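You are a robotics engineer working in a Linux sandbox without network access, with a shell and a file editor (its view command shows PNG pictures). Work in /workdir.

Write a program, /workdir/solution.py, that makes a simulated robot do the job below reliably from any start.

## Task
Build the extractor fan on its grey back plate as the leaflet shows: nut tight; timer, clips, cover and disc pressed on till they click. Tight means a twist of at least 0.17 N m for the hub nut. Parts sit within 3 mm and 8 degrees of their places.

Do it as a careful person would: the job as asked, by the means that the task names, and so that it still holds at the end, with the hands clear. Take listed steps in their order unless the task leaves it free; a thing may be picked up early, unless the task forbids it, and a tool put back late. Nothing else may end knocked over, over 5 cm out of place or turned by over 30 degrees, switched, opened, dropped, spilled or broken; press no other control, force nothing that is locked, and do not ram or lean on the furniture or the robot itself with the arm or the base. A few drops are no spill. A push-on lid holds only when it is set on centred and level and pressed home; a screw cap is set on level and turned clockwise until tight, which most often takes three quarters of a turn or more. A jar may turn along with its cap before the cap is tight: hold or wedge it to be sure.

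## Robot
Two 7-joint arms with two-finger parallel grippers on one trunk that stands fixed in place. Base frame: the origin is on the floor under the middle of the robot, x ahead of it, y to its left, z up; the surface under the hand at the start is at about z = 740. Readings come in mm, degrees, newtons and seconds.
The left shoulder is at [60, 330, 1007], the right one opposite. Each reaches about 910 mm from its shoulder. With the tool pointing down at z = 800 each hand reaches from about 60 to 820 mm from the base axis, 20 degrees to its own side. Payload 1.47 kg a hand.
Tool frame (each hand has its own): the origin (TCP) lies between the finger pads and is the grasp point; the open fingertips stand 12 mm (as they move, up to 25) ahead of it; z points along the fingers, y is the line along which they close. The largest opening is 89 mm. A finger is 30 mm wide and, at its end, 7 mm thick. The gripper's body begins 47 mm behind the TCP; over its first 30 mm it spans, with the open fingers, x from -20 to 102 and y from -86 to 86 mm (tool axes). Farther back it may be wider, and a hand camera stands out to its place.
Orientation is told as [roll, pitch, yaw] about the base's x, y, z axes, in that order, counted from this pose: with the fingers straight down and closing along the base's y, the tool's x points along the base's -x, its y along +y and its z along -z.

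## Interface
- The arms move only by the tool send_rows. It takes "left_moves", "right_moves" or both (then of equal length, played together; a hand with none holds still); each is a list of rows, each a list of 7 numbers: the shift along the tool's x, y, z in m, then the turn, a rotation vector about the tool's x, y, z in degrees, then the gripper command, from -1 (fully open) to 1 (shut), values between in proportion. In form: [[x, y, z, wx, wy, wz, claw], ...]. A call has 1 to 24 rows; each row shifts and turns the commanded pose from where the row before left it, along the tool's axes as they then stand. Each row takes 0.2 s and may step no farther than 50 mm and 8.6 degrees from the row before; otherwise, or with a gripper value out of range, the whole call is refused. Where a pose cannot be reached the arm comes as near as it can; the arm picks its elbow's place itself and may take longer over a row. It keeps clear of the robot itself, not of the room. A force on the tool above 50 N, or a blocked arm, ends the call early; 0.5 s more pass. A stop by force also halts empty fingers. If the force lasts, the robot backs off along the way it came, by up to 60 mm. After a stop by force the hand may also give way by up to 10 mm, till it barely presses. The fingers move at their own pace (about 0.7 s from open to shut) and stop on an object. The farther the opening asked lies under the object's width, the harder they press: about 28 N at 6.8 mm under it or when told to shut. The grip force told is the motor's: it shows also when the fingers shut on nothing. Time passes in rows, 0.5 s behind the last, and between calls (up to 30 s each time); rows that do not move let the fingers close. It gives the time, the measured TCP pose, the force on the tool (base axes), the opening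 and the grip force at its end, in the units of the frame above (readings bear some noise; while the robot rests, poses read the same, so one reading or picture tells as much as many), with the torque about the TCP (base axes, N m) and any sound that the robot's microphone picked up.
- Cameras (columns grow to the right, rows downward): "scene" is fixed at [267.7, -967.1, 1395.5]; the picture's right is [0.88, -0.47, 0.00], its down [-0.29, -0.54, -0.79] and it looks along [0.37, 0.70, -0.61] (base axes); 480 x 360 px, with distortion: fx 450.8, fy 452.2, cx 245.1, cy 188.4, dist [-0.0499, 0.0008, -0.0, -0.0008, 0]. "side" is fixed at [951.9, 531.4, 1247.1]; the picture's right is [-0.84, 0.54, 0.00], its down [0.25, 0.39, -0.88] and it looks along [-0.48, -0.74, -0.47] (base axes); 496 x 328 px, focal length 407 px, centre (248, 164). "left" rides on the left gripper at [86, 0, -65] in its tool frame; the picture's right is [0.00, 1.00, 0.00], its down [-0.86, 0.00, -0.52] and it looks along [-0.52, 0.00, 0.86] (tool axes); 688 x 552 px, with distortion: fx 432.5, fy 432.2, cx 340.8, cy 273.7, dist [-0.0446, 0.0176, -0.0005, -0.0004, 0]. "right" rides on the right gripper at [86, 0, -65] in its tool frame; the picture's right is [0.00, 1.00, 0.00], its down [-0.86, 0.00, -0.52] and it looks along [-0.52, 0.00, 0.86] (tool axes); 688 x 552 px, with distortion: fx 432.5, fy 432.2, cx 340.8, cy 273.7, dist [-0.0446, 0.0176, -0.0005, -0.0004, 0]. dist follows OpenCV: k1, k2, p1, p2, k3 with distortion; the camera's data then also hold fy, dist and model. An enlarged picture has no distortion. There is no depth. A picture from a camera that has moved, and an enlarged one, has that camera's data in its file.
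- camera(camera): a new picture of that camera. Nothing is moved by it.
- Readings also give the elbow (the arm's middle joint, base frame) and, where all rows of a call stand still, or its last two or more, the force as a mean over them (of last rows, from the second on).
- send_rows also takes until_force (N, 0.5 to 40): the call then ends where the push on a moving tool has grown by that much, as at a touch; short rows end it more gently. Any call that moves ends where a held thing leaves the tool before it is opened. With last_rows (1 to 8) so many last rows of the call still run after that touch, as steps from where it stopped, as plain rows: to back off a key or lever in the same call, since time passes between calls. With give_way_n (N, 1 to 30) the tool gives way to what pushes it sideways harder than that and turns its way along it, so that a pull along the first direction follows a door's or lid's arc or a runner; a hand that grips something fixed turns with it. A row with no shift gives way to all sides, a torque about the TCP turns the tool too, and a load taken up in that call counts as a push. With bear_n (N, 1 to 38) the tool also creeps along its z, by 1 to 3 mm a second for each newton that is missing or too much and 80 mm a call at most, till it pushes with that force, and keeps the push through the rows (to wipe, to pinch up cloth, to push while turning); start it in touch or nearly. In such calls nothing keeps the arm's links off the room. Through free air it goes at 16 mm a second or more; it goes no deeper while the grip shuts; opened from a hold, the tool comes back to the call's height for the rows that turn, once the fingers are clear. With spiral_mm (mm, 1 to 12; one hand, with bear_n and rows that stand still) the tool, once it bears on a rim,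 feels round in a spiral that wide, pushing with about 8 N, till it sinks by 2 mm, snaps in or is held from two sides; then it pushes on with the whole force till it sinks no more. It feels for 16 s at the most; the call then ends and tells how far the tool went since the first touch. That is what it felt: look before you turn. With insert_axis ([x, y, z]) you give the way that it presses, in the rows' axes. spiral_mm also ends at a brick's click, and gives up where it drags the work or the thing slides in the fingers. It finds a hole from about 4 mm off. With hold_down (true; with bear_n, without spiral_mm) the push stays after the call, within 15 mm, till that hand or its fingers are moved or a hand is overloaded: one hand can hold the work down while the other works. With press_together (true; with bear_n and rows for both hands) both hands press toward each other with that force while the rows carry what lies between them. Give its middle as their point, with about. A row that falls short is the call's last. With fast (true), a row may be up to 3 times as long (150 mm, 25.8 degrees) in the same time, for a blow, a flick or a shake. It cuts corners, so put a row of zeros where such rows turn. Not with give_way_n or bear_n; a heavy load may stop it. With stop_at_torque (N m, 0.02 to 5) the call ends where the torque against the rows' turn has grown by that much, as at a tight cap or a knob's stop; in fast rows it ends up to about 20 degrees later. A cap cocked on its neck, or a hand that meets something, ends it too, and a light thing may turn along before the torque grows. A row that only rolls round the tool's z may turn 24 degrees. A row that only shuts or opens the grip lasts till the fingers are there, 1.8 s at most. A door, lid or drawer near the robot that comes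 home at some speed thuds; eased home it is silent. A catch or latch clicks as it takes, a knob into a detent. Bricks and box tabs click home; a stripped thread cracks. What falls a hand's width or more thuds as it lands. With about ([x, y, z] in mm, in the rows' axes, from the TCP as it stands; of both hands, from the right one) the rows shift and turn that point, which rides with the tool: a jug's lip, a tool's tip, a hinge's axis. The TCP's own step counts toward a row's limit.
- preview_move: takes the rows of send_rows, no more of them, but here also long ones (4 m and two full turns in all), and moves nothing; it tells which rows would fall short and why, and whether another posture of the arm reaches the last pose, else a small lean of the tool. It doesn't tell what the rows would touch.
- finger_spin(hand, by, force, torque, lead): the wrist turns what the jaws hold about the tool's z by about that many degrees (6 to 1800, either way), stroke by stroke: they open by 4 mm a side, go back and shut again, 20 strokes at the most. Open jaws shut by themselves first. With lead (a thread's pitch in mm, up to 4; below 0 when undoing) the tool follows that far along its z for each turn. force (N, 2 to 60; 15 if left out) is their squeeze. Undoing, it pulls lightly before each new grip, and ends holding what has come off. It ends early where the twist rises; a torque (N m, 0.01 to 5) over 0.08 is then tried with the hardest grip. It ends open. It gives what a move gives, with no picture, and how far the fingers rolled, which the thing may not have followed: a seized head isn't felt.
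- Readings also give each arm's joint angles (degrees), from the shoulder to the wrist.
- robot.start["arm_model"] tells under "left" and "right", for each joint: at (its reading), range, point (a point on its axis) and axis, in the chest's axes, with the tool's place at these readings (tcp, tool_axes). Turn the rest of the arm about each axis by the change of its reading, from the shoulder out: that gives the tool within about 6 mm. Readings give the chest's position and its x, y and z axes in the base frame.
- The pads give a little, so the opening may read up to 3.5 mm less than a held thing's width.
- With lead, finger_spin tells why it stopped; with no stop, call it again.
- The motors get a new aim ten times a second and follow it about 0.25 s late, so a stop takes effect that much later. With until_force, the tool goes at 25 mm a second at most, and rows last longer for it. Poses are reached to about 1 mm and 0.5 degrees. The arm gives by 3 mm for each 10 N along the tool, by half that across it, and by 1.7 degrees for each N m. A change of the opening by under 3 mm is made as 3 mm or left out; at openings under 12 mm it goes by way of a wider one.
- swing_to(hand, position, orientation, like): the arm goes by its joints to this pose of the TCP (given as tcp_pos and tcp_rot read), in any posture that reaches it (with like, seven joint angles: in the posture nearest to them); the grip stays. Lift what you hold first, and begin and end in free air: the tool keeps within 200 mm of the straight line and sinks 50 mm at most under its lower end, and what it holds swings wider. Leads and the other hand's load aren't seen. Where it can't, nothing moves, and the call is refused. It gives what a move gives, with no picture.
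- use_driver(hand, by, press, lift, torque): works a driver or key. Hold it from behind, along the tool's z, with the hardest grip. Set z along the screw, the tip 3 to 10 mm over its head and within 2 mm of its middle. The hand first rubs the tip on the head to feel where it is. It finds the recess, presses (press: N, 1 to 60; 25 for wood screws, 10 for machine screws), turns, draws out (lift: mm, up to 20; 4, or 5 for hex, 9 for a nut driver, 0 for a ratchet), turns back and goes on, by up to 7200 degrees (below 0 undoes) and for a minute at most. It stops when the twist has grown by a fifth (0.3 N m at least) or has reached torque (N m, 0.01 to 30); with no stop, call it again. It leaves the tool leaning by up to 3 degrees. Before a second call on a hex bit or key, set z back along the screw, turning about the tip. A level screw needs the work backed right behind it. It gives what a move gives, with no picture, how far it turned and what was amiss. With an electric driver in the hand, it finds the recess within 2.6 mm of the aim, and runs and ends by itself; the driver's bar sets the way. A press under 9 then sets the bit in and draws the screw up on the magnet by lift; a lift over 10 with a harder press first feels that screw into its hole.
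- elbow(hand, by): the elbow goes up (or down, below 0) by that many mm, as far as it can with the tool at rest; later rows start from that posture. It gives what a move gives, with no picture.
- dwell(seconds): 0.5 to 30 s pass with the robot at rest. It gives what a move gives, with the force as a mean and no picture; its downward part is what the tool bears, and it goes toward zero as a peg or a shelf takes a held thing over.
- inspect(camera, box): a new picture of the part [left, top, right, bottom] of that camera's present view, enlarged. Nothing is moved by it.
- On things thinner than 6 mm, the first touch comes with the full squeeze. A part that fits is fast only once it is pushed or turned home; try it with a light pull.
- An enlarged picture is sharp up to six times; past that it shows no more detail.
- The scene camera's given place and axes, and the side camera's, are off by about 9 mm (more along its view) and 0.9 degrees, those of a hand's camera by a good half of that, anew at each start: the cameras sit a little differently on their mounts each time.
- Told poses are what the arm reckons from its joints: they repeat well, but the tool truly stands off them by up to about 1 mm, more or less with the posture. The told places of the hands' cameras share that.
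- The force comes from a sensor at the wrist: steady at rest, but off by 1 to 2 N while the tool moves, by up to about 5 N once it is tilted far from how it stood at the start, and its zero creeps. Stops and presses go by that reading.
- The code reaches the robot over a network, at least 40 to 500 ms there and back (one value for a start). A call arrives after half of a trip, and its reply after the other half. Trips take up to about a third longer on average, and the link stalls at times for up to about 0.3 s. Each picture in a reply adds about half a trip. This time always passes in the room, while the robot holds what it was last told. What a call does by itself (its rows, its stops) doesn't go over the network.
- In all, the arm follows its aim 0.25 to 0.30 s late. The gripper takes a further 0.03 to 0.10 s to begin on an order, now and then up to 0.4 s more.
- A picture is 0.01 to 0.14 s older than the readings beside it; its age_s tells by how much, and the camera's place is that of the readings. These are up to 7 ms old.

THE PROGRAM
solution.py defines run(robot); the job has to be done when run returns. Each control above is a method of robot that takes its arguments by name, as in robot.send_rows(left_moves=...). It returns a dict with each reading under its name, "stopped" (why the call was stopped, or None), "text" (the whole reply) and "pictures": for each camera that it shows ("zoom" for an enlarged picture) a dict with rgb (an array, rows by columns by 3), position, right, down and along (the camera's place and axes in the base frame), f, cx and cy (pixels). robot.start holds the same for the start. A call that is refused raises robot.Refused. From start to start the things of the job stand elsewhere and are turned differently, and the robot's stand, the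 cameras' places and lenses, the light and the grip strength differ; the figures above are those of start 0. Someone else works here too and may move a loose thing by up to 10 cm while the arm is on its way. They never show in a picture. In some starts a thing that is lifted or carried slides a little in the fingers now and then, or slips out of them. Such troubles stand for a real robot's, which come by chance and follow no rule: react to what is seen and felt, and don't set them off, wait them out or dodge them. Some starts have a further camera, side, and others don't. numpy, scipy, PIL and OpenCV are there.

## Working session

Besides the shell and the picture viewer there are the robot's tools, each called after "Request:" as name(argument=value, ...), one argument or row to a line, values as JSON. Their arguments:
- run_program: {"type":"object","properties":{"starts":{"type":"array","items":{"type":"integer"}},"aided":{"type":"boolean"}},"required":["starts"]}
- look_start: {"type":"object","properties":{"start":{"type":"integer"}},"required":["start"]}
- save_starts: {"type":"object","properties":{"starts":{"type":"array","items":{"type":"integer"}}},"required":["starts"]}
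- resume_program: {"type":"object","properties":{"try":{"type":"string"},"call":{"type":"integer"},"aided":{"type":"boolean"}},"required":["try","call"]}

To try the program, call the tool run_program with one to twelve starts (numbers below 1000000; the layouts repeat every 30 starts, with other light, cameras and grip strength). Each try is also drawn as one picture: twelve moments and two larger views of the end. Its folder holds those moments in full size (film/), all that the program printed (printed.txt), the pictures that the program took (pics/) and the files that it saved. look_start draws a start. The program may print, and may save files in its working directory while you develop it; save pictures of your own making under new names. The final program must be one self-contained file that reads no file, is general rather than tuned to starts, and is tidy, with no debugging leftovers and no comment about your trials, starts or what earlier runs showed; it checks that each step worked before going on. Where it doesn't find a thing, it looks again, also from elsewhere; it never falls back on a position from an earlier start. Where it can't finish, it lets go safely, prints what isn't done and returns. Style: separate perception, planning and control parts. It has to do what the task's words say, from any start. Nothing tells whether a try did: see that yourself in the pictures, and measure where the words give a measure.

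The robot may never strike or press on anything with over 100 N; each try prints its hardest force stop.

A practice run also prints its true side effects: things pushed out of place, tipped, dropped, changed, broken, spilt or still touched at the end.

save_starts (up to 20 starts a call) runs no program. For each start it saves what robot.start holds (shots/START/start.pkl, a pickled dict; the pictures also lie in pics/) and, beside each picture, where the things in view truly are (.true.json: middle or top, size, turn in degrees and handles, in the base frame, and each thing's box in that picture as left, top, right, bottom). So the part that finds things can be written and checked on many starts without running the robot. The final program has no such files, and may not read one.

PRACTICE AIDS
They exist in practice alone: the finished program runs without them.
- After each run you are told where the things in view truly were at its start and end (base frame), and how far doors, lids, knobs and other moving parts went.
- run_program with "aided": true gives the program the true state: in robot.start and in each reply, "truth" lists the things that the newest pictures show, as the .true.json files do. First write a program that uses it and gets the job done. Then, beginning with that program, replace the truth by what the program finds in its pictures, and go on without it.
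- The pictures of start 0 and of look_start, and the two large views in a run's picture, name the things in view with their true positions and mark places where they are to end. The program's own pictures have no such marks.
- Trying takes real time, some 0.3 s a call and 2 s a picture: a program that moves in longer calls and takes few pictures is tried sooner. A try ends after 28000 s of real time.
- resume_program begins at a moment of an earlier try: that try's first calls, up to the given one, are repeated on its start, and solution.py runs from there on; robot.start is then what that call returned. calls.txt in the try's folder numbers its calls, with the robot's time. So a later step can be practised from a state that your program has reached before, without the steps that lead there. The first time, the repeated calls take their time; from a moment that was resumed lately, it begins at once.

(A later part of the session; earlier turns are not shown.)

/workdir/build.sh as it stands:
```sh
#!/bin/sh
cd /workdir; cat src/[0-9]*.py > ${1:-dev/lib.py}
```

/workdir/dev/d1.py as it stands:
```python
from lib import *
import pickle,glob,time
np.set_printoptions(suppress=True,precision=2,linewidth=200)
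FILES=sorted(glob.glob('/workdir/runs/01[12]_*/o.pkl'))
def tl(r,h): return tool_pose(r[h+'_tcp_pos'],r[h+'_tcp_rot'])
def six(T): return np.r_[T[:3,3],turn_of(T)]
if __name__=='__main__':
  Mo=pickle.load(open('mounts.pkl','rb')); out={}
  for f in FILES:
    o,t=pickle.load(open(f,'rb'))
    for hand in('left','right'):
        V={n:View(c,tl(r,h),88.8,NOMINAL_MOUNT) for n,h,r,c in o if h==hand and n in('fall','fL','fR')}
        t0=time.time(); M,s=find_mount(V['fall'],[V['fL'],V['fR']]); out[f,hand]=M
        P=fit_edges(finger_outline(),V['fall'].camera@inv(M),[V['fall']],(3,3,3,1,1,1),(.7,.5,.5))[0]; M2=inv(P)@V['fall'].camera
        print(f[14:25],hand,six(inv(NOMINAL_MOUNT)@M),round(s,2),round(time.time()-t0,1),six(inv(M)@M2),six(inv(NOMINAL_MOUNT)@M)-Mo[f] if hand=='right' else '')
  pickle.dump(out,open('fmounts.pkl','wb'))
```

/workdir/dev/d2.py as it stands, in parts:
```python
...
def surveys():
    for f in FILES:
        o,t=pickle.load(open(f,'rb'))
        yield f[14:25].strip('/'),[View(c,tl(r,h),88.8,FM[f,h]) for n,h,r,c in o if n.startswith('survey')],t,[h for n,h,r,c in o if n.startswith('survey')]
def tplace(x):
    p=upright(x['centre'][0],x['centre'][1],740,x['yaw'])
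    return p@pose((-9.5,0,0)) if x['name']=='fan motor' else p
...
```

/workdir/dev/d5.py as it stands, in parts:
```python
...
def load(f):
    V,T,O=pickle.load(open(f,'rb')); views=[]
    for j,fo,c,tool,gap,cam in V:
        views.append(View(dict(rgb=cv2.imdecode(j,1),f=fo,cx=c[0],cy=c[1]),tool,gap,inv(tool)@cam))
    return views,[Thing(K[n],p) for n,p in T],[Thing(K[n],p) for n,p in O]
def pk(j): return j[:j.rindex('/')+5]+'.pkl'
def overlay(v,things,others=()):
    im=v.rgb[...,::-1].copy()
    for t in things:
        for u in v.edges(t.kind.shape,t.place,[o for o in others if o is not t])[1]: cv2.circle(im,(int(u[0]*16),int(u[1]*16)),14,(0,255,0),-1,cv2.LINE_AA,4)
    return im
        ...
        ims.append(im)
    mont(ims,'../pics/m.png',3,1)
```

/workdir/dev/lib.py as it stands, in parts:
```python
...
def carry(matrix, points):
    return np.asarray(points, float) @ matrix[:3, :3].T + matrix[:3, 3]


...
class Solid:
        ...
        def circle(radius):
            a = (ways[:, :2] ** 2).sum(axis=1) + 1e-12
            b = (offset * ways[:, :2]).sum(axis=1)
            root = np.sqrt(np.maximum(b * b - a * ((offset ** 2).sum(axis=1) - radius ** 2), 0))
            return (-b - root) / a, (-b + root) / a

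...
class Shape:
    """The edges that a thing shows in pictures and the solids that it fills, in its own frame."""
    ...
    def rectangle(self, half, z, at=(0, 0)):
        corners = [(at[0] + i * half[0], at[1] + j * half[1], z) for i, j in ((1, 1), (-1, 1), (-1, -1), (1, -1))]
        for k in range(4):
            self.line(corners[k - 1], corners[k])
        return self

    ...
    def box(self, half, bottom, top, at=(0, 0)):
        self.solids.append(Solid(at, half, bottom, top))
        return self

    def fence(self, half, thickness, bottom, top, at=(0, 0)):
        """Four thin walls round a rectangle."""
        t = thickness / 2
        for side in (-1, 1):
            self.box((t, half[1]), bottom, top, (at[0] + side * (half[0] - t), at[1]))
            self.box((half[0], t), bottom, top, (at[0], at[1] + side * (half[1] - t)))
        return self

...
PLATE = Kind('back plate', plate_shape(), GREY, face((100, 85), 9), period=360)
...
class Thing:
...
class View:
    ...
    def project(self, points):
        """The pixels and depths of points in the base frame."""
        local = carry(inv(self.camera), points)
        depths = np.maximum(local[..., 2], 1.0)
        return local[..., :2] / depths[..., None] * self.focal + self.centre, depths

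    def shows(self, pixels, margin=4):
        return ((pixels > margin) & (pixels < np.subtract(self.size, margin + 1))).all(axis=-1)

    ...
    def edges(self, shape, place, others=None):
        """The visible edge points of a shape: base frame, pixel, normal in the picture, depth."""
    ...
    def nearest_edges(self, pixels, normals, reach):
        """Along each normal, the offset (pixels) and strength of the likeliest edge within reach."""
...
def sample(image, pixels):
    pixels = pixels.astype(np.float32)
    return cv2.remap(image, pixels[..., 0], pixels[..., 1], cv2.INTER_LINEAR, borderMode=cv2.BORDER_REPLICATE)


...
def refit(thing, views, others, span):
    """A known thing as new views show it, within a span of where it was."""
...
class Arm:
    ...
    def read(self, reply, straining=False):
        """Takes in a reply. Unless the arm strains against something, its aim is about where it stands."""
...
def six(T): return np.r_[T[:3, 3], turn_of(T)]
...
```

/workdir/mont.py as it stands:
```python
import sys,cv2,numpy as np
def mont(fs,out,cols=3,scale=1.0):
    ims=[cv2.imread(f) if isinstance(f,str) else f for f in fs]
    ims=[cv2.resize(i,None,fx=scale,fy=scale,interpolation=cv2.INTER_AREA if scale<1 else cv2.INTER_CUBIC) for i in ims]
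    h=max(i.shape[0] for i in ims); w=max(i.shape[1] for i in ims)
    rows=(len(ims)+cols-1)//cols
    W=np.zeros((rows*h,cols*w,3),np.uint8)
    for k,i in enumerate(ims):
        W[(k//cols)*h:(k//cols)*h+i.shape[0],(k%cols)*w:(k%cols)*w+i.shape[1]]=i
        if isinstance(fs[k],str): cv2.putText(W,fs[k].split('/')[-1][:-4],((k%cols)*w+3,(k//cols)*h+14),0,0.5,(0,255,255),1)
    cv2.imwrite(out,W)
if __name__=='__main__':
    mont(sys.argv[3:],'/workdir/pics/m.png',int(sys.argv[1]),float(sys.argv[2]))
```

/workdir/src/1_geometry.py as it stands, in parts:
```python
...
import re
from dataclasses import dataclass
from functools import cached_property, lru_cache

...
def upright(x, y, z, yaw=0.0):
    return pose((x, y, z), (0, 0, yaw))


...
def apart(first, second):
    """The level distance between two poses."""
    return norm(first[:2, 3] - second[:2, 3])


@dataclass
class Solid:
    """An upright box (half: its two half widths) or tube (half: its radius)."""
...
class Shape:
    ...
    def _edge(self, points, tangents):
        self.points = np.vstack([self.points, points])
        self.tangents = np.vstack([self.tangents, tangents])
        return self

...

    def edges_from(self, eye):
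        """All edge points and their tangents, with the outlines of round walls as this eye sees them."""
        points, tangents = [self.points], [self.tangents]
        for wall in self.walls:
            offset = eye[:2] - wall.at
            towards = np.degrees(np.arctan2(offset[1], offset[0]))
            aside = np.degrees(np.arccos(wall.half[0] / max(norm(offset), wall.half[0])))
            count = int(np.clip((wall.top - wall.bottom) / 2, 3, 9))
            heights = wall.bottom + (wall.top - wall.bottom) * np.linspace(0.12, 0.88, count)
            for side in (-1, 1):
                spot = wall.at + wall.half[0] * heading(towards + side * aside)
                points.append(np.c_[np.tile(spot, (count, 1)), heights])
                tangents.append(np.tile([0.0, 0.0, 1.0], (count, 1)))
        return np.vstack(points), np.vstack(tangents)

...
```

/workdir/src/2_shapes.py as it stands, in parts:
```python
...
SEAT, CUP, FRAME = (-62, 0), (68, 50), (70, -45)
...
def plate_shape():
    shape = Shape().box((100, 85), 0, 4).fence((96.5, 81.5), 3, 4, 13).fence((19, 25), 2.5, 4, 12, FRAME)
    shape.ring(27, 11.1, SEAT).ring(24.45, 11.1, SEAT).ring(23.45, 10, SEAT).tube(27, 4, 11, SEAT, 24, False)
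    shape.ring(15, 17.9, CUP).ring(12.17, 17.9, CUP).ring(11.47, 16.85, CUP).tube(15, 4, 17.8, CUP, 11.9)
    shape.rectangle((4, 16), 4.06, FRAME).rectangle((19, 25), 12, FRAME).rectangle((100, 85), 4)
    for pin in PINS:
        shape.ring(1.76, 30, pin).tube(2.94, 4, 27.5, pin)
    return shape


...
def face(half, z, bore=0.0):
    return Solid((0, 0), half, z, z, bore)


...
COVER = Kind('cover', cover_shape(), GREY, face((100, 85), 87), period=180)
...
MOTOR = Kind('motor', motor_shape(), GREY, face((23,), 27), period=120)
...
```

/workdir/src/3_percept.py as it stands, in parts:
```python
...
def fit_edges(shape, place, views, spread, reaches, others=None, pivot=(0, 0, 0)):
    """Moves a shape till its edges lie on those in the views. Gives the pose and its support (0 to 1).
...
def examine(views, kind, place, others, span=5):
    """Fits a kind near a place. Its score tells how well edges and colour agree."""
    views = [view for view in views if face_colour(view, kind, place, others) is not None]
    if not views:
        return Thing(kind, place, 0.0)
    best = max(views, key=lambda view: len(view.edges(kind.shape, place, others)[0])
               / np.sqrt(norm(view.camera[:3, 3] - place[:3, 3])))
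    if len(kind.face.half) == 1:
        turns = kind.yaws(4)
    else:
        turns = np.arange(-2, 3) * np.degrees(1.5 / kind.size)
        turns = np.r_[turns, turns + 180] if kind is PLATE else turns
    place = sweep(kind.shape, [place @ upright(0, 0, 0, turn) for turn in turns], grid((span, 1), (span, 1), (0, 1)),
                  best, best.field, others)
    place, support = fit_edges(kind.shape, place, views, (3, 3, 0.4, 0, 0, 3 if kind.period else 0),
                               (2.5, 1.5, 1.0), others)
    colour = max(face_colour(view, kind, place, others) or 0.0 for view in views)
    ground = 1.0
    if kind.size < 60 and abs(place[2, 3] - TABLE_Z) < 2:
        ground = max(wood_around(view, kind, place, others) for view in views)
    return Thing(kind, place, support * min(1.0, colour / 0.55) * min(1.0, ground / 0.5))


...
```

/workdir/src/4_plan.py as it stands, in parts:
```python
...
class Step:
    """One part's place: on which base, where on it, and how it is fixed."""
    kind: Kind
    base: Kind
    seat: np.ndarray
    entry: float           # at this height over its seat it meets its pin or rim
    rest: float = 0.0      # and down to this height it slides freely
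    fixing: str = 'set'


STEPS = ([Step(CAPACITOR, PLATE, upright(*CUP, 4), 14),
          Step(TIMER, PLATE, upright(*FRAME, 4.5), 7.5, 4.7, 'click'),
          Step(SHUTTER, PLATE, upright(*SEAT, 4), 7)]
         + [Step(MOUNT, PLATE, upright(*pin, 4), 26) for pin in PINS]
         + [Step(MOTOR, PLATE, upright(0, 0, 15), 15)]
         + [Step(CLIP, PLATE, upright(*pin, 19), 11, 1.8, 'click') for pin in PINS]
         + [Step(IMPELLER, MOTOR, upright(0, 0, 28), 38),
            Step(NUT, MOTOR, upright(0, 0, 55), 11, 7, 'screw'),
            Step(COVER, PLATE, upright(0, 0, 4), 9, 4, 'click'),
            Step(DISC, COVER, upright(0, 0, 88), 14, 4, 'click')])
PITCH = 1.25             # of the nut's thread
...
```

Request:
run_program(
  starts=[1],
)

```text
start 1: the program ran to its end; ended at 34 s after 26 calls; force stops 0; side effects: none; picture: runs/022_start1/film.png
truly, at the start (base frame, mm): fan back plate middle [358.0, -197.0, 755.0], turned 6.0 degrees; motor mount middle [477.0, -59.0, 745.0], turned -155.0 degrees; motor mount middle [239.0, 64.0, 745.0], turned -125.0 degrees; motor mount middle [375.0, -37.0, 745.0], turned -38.0 degrees; fan motor middle [578.0, -166.0, 773.0], turned 80.0 degrees; impeller middle [542.0, 118.0, 753.0], turned -2.0 degrees; draught shutter middle [379.0, 158.0, 750.0], turned 38.0 degrees; capacitor middle [414.0, 82.0, 760.0], turned 177.0 degrees; push clip middle [328.0, -32.0, 747.0], turned -21.0 degrees; push clip middle [455.0, 185.0, 747.0], turned -117.0 degrees; push clip middle [426.0, 5.0, 747.0], turned -177.0 degrees; hub nut middle [271.0, 147.0, 746.0], turned -67.0 degrees; timer module middle [289.0, 232.0, 752.0], turned -19.0 degrees; grille cover middle [568.0, -525.0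, 791.0], turned 173.0 degrees; trim disc middle [629.0, -296.0, 749.0], turned 0.0 degrees; leaflet middle [793.0, -39.0, 873.0], turned -96.0 degrees
truly, at the end (base frame, mm): fan back plate middle [358.0, -197.0, 755.0], turned 6.0 degrees; motor mount middle [477.0, -59.0, 745.0], turned -155.0 degrees; motor mount middle [239.0, 64.0, 745.0], turned -125.0 degrees; motor mount middle [375.0, -37.0, 745.0], turned -38.0 degrees; fan motor middle [578.0, -166.0, 773.0], turned 80.0 degrees; impeller middle [542.0, 118.0, 753.0], turned -2.0 degrees; draught shutter middle [379.0, 158.0, 750.0], turned 38.0 degrees; capacitor middle [414.0, 82.0, 760.0], turned 177.0 degrees; push clip middle [328.0, -32.0, 747.0], turned -21.0 degrees; push clip middle [455.0, 185.0, 747.0], turned -117.0 degrees; push clip middle [426.0, 5.0, 747.0], turned -177.0 degrees; hub nut middle [271.0, 147.0, 746.0], turned -67.0 degrees; timer module middle [289.0, 232.0, 752.0], turned -19.0 degrees; grille cover middle [568.0, -525.0, 791.0], turned 173.0 degrees; trim disc middle [629.0, -296.0, 749.0], turned 0.0 degrees
```

```bash
cd /workdir; python3 mont.py 2 0.68 runs/022_start1/k*.jpg
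```

```text
(no output)
```

View /workdir/pics/m.png

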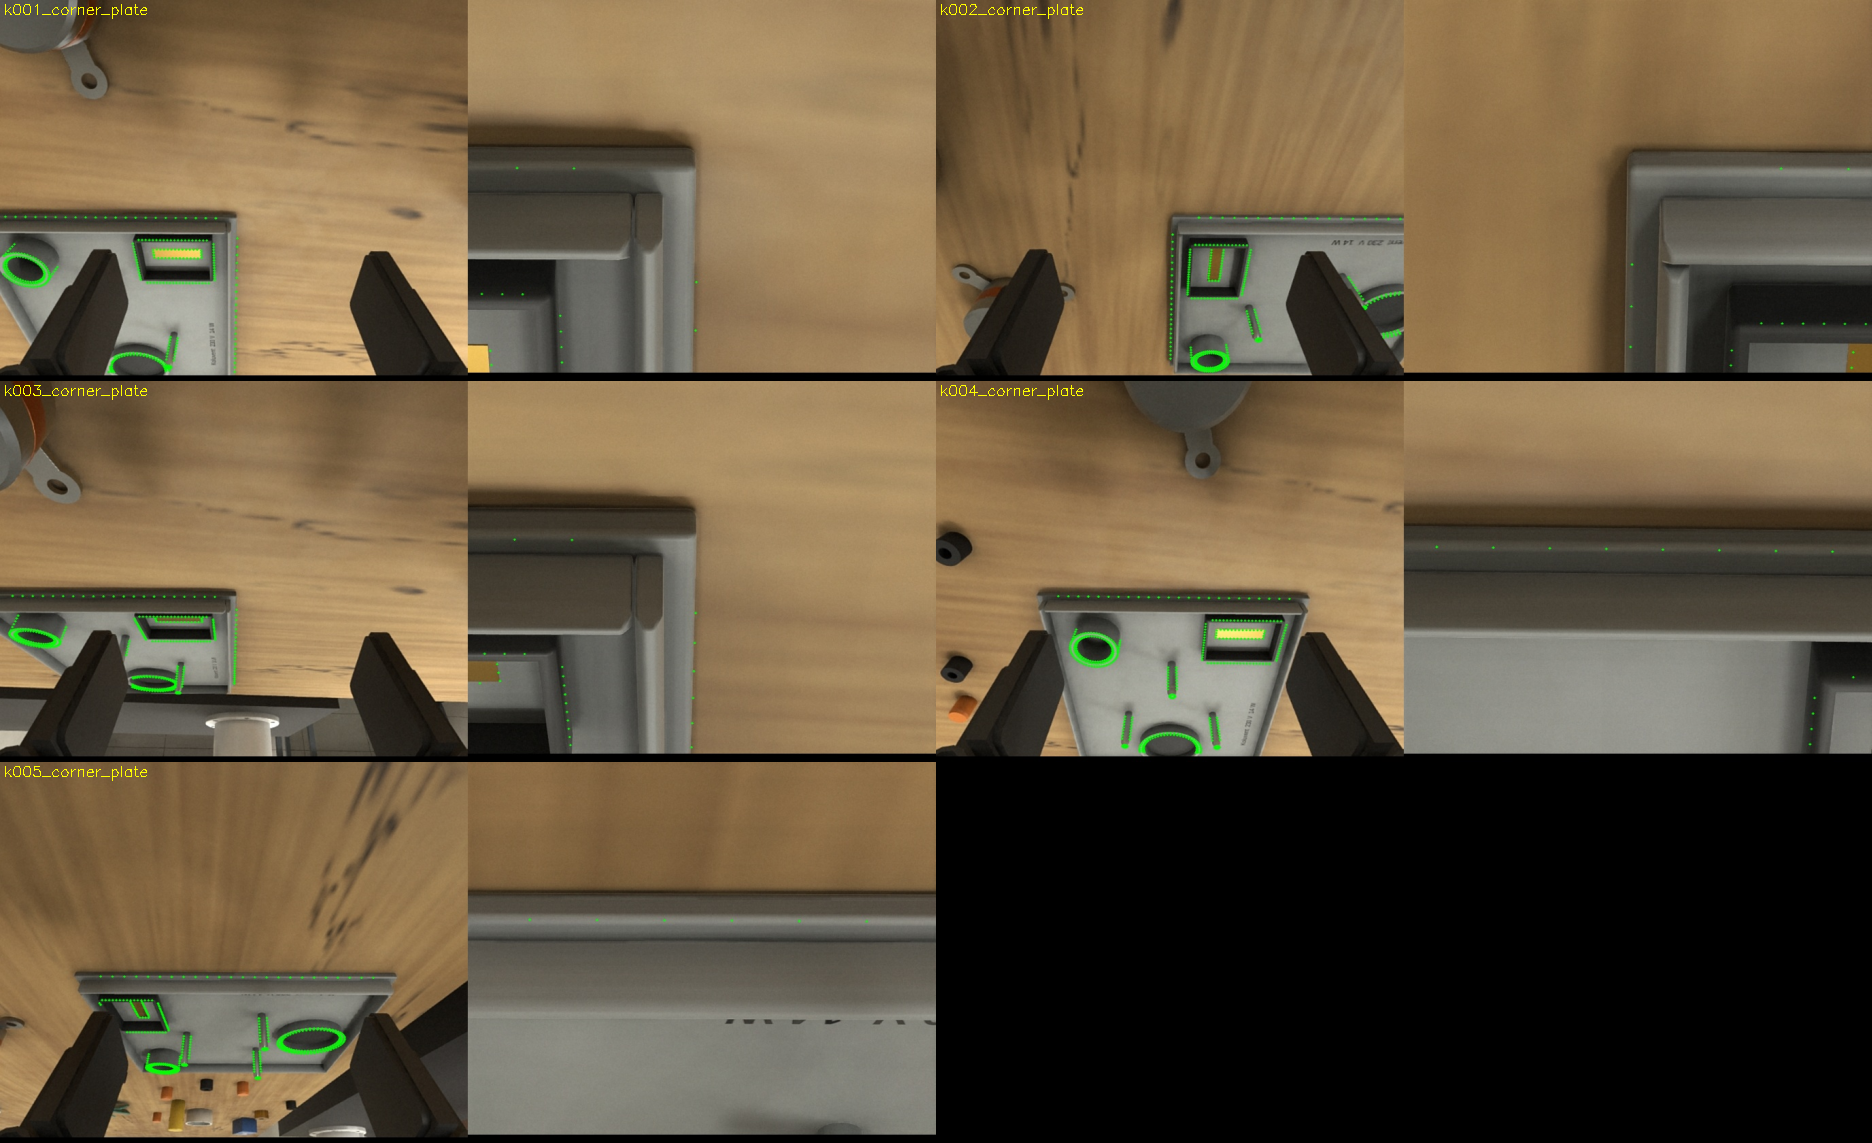

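```bash
cd /workdir/dev; cat > d6.py <<'E'
from d5 import *
ims=[]
for k in (1,3,2):
    V,T,O=load(f'../runs/022_start1/k00{k}.pkl'); P=refit(T[0],V[:1],[],2); print(six(P.place),P.score); P=P.place; v=V[1]
    a,z=np.meshgrid(np.arange(-11,3,.025),np.arange(18,-2,-.025))
    p=np.stack([96.5+0*a,-85-a,z],-1) if k!=2 else np.stack([100+a,-81.5+0*a,z],-1)
    im=sample(v.rgb[...,::-1].copy(),v.project(carry(P,p))[0]); im=np.clip(im*1.5,0,255).astype(np.uint8)
    for d in range(-10,3): cv2.putText(im,str(d),(int((d+11)*40)-5,790),0,.45,(0,255,255)); 
    for d in range(-10,3):
        for zz in range(0,18): cv2.circle(im,(int((d+11)*40),int((18-zz)*40)),1,(0,255,255),-1); cv2.putText(im,str(zz),(0,int((18-zz)*40)+4),0,.45,(0,255,255))
    ims.append(im)
mont(ims,'../pics/m.png',3,1)
E
python3 d6.py
```

```text
[ 358.37 -196.57  740.04    0.      0.      6.12] 0.6189770384182797
[ 358.48 -196.63  739.83    0.      0.      5.8 ] 0.6061701755032367
[ 358.9  -197.24  739.83    0.      0.      6.15] 0.6787992457052676
```

View /workdir/pics/m.png

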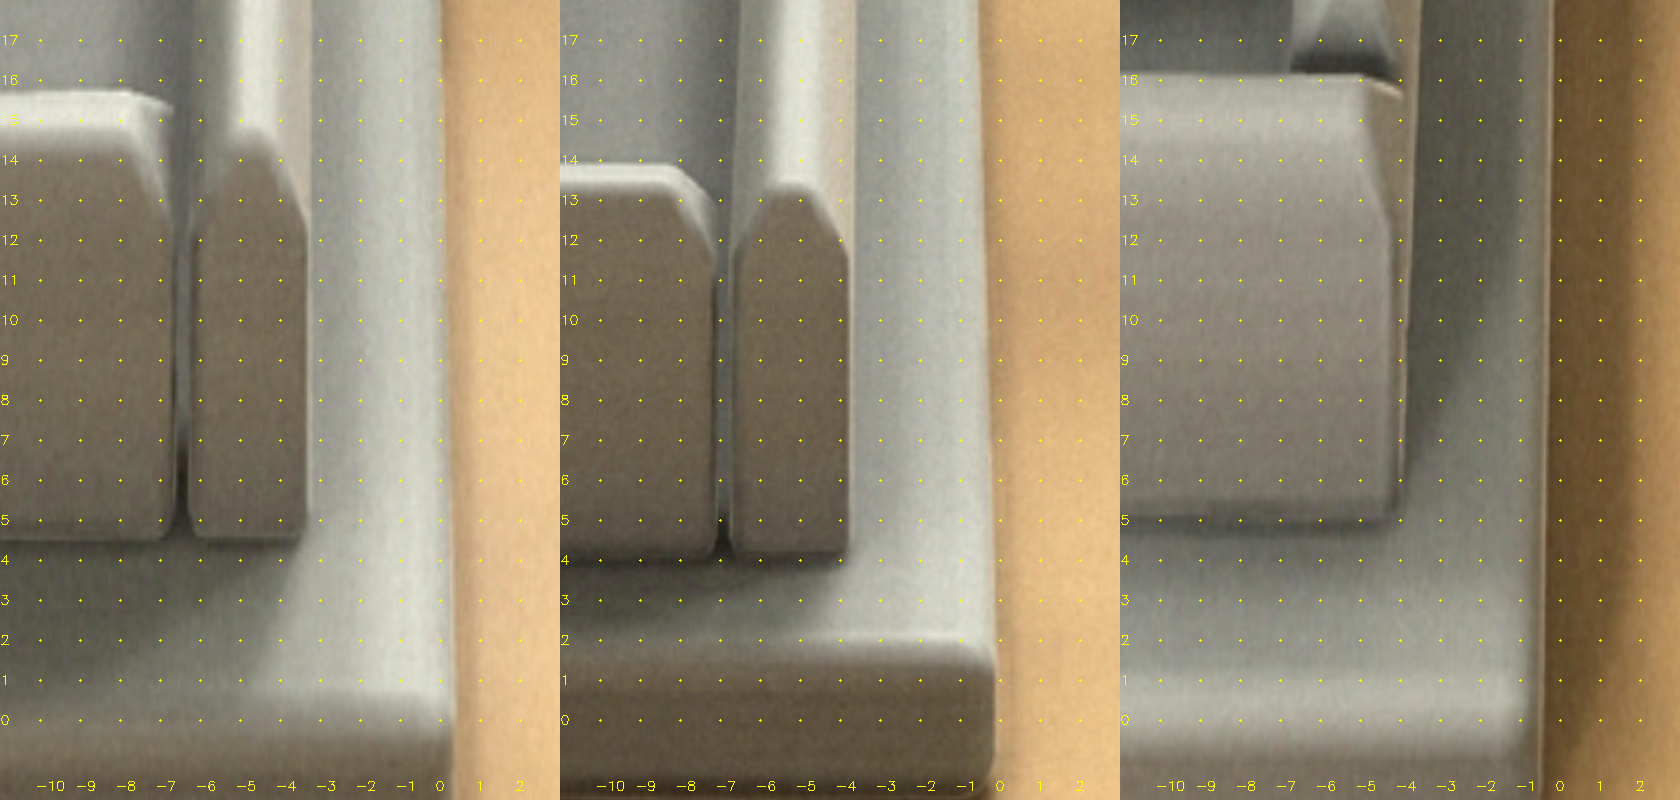

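```bash
cd /workdir/dev; cat > d7.py <<'E'
from d5 import *
from d2 import surveys,tplace
L=[]
for j in sorted(glob.glob('../runs/01[567]*/k0[01]*_refit_plate.jpg'))+sorted(glob.glob('../runs/022*/k*.jpg')):
    V,T,O=load(pk(j)); L+=[(V[0],refit(T[0],V[:1],O,1).place,O)]
for name,V,t,_ in surveys():
    x=[x for x in t if x['name']=='fan back plate'][0]
    for v in V:
        if v.shows(v.project(tplace(x)[:3,3])[0],60):
            p=refit(Thing(PLATE,tplace(x)),[v],[],4)
            if p.score>.5: L.append((v,p.place,[]))
for name,d,z in (('ledge',0,3.7),('bottom',0,.2),('outfoot',-3.5,4),('outcham',-4,12.4),('incham',-6,12.4),('infoot',-6.5,4)):
    R={}
    for v,P,O in L:
        sh=Shape().box((100,85),0,3.7).fence((96.5,81.5),3,4,11.5).fence((96,81),2,4,12.4).rectangle((100+d,85+d),z)
        pts,uv,n,dep=v.edges(sh,P,O)
        if not len(pts): continue
        off,st=v.nearest_edges(uv,n,max(2,round(1.2/np.median(dep/v.focal))))
        loc=carry(inv(P),pts); e=carry(inv(P),v.camera[:3,3])
        for l,q,u,nn,o,s,de in zip(loc,pts,uv,n,off,st,dep):
            ax=int(abs(abs(l[1])-85-d)<.01); w=np.zeros(3); w[ax]=np.sign(l[ax])
            sg=np.sign((v.project(carry(P,l+w))[0]-u)@nn); th=np.degrees(np.arctan2((l-e)@w,e[2]-l[2]))
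            R.setdefault(int(th//15)*15,[]).append((o*sg*de/v.focal,s))
    print(name,*[f'{k}:{np.median(np.array(r)[:,0]):+.2f}±{np.std(np.array(r)[:,0]):.1f} s{np.median(np.array(r)[:,1]):.0f} |' for k,r in sorted(R.items()) if len(r)>25])
E
python3 d7.py
```

```text
ledge -60:-0.09±0.4 s14 | -45:+0.39±0.5 s9 | -30:+0.27±0.9 s10 | -15:+0.16±1.2 s9 | 0:-0.28±1.1 s9 | 15:-0.11±1.0 s12 |
bottom -60:-0.59±0.7 s9 | -45:-0.49±0.8 s7 | -30:+0.38±0.7 s13 | -15:-0.05±1.0 s8 | 0:+0.01±1.5 s7 |
outfoot -60:-0.33±0.7 s8 | -45:-0.25±0.5 s8 | -30:-0.03±0.9 s9 | -15:-0.67±1.0 s12 | 0:-0.23±0.7 s11 |
outcham -45:-0.47±0.1 s24 | -30:+0.06±0.7 s22 | -15:+0.29±0.7 s15 | 0:+0.15±1.2 s19 | 15:+0.51±1.0 s14 | 30:-0.30±1.3 s13 | 45:-0.72±0.6 s21 | 60:-0.77±0.8 s10 |
incham -45:-0.27±0.5 s29 | -30:-0.33±1.1 s16 | -15:-0.19±0.9 s14 | 0:-0.09±0.7 s18 | 15:-0.30±0.7 s15 | 30:+0.14±0.5 s23 | 45:+0.31±0.3 s23 | 60:-0.50±0.6 s12 |
infoot -15:+0.08±0.4 s12 | 0:+0.31±1.3 s11 | 15:-1.51±1.7 s4 | 30:-0.09±1.0 s15 | 45:-0.32±0.8 s16 | 60:-0.27±0.8 s21 |
```

```bash
cd /workdir; python3 - <<'E'
s=open('src/1_geometry.py').read()
s=s.replace("from dataclasses import dataclass\n","from dataclasses import dataclass, replace\n")
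s=s.replace('''    def edges_from(self, eye):''','''    def add(self, other, place, outlined=True):
        """Takes in another shape that stands upright, and square to this one if it has boxes."""
        def moved(solids):
            return [replace(solid, at=tuple(carry(place, (*solid.at, 0))[:2]), bottom=solid.bottom + place[2, 3],
                            top=solid.top + place[2, 3]) for solid in solids]

        self.solids += moved(other.solids)
        if outlined:
            self.walls += moved(other.walls)
            self._edge(carry(place, other.points), other.tangents @ place[:3, :3].T)
        return self

    def edges_from(self, eye):''')
open('src/1_geometry.py','w').write(s)
s=open('src/2_shapes.py').read()
s=s.replace('''    shape = Shape().box((100, 85), 0, 4).fence((96.5, 81.5), 3, 4, 13).fence((19, 25), 2.5, 4, 12, FRAME)
''','''    shape = Shape().box((100, 85), 0, 4).fence((96, 81), 2, 4, 12.4).fence((19, 25), 2.5, 4, 12, FRAME)
    shape.rectangle((95.9, 80.9), 12.4).rectangle((94, 79), 12.4).rectangle((93.5, 78.5), 4)
''')
open('src/2_shapes.py','w').write(s)
s=open('src/4_plan.py').read()
s=s.replace('''    """One part's place: on which base, where on it, and how it is fixed."""
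    kind: Kind
    base: Kind
''','''    """One part's place on the plate, the base that takes it, and how it is fixed."""
    kind: Kind
    base: Kind
''')
s=s.replace("upright(0, 0, 28), 38)","upright(0, 0, 43), 38)").replace("upright(0, 0, 55), 11, 7","upright(0, 0, 70), 11, 7").replace("upright(0, 0, 88), 14, 4","upright(0, 0, 92), 14, 4")
s=s.replace('''@dataclass
class Grasp''','''def assembly(steps):
    """The kind that the plate makes with the parts of these steps on it."""
    shape = Shape().add(PLATE.shape, np.eye(4))
    for step in steps:
        shape.add(step.kind.shape, step.seat)
    covered = any(step.kind is COVER for step in steps)
    return replace(PLATE, shape=shape, face=face(COVER.face.half, COVER.face.top + 4) if covered else PLATE.face)


def base_of(step):
    """The edges of a step's base, among the solids of all that is fitted before it."""
    shape = Shape().add(PLATE.shape, np.eye(4), step.base is PLATE)
    for earlier in STEPS[:STEPS.index(step)]:
        shape.add(earlier.kind.shape, earlier.seat, earlier.kind is step.base)
    return shape


@dataclass
class Grasp''')
open('src/4_plan.py','w').write(s)
s=open('src/3_percept.py').read()
s=s.replace("if kind is PLATE else turns","if kind.name == PLATE.name else turns")
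open('src/3_percept.py','w').write(s)
E
./build.sh; cd dev; cat > d8.py <<'E'
from d5 import *
import time
ims=[]
for j in sorted(glob.glob('../runs/017*/k*_refit_plate.jpg'))+sorted(glob.glob('../runs/017*/k043*.jpg'))+sorted(glob.glob('../runs/021*/k*_refit_plate.jpg')):
    V,T,O=load(pk(j)); P=T[0].place
    if T[0].kind is MOTOR: P=[o for o in O if o.kind is PLATE][0].place; O=O+T
    on=[o for o in O if apart(o.place,P)<110 and o.kind is not PLATE and 742<o.place[2,3]<812 and any(s.kind is o.kind and abs(s.seat[2,3]+740-o.place[2,3])<2 for s in STEPS)]
    n=len(on); O=[o for o in O if o not in on and o.kind is not PLATE]; t0=time.time()
    w=refit(Thing(assembly(STEPS[:n]),P),V,O,7); t1=time.time()
    g,sup=fit_edges(base_of(STEPS[n]),w.place,V,(0.8,0.8,0.3,0,0,0.4),(0.9,0.6,0.4),O)
    print(j[8:],n,six(P)[[0,1,2,5]].round(2),six(w.place)[[0,1,2,5]].round(2),round(w.score,2),six(g)[[0,1,2,5]].round(2),round(sup,2),f'{t1-t0:.1f}s')
    ims.append(overlay(V[0],[w],O))
mont([ims[i] for i in (3,8,10,-5,-4,-3)],'../pics/m.png',3,.92)
E
python3 d8.py
```

```text
017_start1/k003_refit_plate.jpg 0 [ 357.95 -197.01  739.68    5.95] [ 357.7  -197.18  739.44    5.94] 0.51 [ 357.68 -197.19  739.41    5.94] 0.51 0.3s
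017_start1/k007_refit_plate.jpg 1 [ 359.11 -196.61  740.16    5.88] [ 359.23 -196.49  740.43    5.83] 0.57 [ 359.21 -196.46  740.48    5.91] 0.56 0.3s
017_start1/k011_refit_plate.jpg 2 [ 360.46 -195.5   740.29    6.27] [ 360.46 -195.5   740.3     6.27] 0.68 [ 360.46 -195.49  740.3     6.28] 0.68 0.3s
017_start1/k015_refit_plate.jpg 3 [ 360.7  -195.43  740.17    6.32] [ 360.1  -195.28  739.87    6.19] 0.61 [ 359.99 -195.28  739.72    6.3 ] 0.59 0.5s
017_start1/k019_refit_plate.jpg 4 [ 360.82 -195.15  739.96    6.28] [ 361.03 -194.97  739.97    6.16] 0.55 [ 360.84 -195.1   739.98    6.24] 0.56 0.4s
017_start1/k023_refit_plate.jpg 5 [ 361.76 -194.57  740.37    6.16] [ 361.7  -194.5   740.24    6.1 ] 0.59 [ 361.8  -194.58  740.39    6.17] 0.61 0.4s
017_start1/k027_refit_plate.jpg 6 [ 362.33 -194.5   740.62    6.2 ] [ 362.27 -194.46  740.32    6.15] 0.6 [ 362.3  -194.42  740.36    6.22] 0.65 0.5s
017_start1/k031_refit_plate.jpg 7 [ 362.92 -194.35  740.62    6.32] [ 362.01 -194.18  740.19    5.99] 0.6 [ 361.87 -194.29  740.22    6.18] 0.57 0.5s
017_start1/k035_refit_plate.jpg 8 [ 363.42 -193.97  740.27    6.28] [ 363.36 -193.79  740.15    6.23] 0.57 [ 363.4  -193.95  740.31    6.28] 0.59 0.6s
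017_start1/k039_refit_plate.jpg 9 [ 365.02 -190.61  740.13    7.  ] [ 365.17 -191.65  740.34    5.91] 0.61 [ 365.08 -191.8   740.43    5.88] 0.54 0.6s
017_start1/k043_refit_motor.jpg 10 [ 365.02 -190.61  740.13    7.  ] [ 366.87 -190.96  739.94    5.97] 0.62 [ 366.7  -190.63  739.94    6.13] 0.66 0.5s
021_start1/k003_refit_plate.jpg 11 [ 363.49 -191.26  739.88    6.38] [ 366.61 -190.86  740.05    5.95] 0.55 [ 366.42 -190.62  740.06    5.89] 0.55 0.5s
021_start1/k005_refit_plate.jpg 12 [ 364.91 -189.05  739.79    3.98] [ 366.07 -190.34  740.15    5.24] 0.67 [ 366.2  -190.36  740.19    5.3 ] 0.64 0.5s
021_start1/k007_refit_plate.jpg 12 [ 364.48 -188.68  739.81    3.69] [ 366.01 -190.5   740.17    5.26] 0.66 [ 366.06 -190.45  740.12    5.29] 0.62 0.5s
021_start1/k008_refit_plate.jpg 12 [ 364.45 -188.72  739.82    3.68] [ 366.   -190.52  740.16    5.26] 0.66 [ 366.05 -190.49  740.09    5.3 ] 0.62 0.5s
021_start1/k009_refit_plate.jpg 12 [ 364.55 -188.28  739.87    3.71] [ 366.09 -190.11  739.97    5.26] 0.65 [ 366.16 -190.06  739.89    5.32] 0.62 0.5s
```

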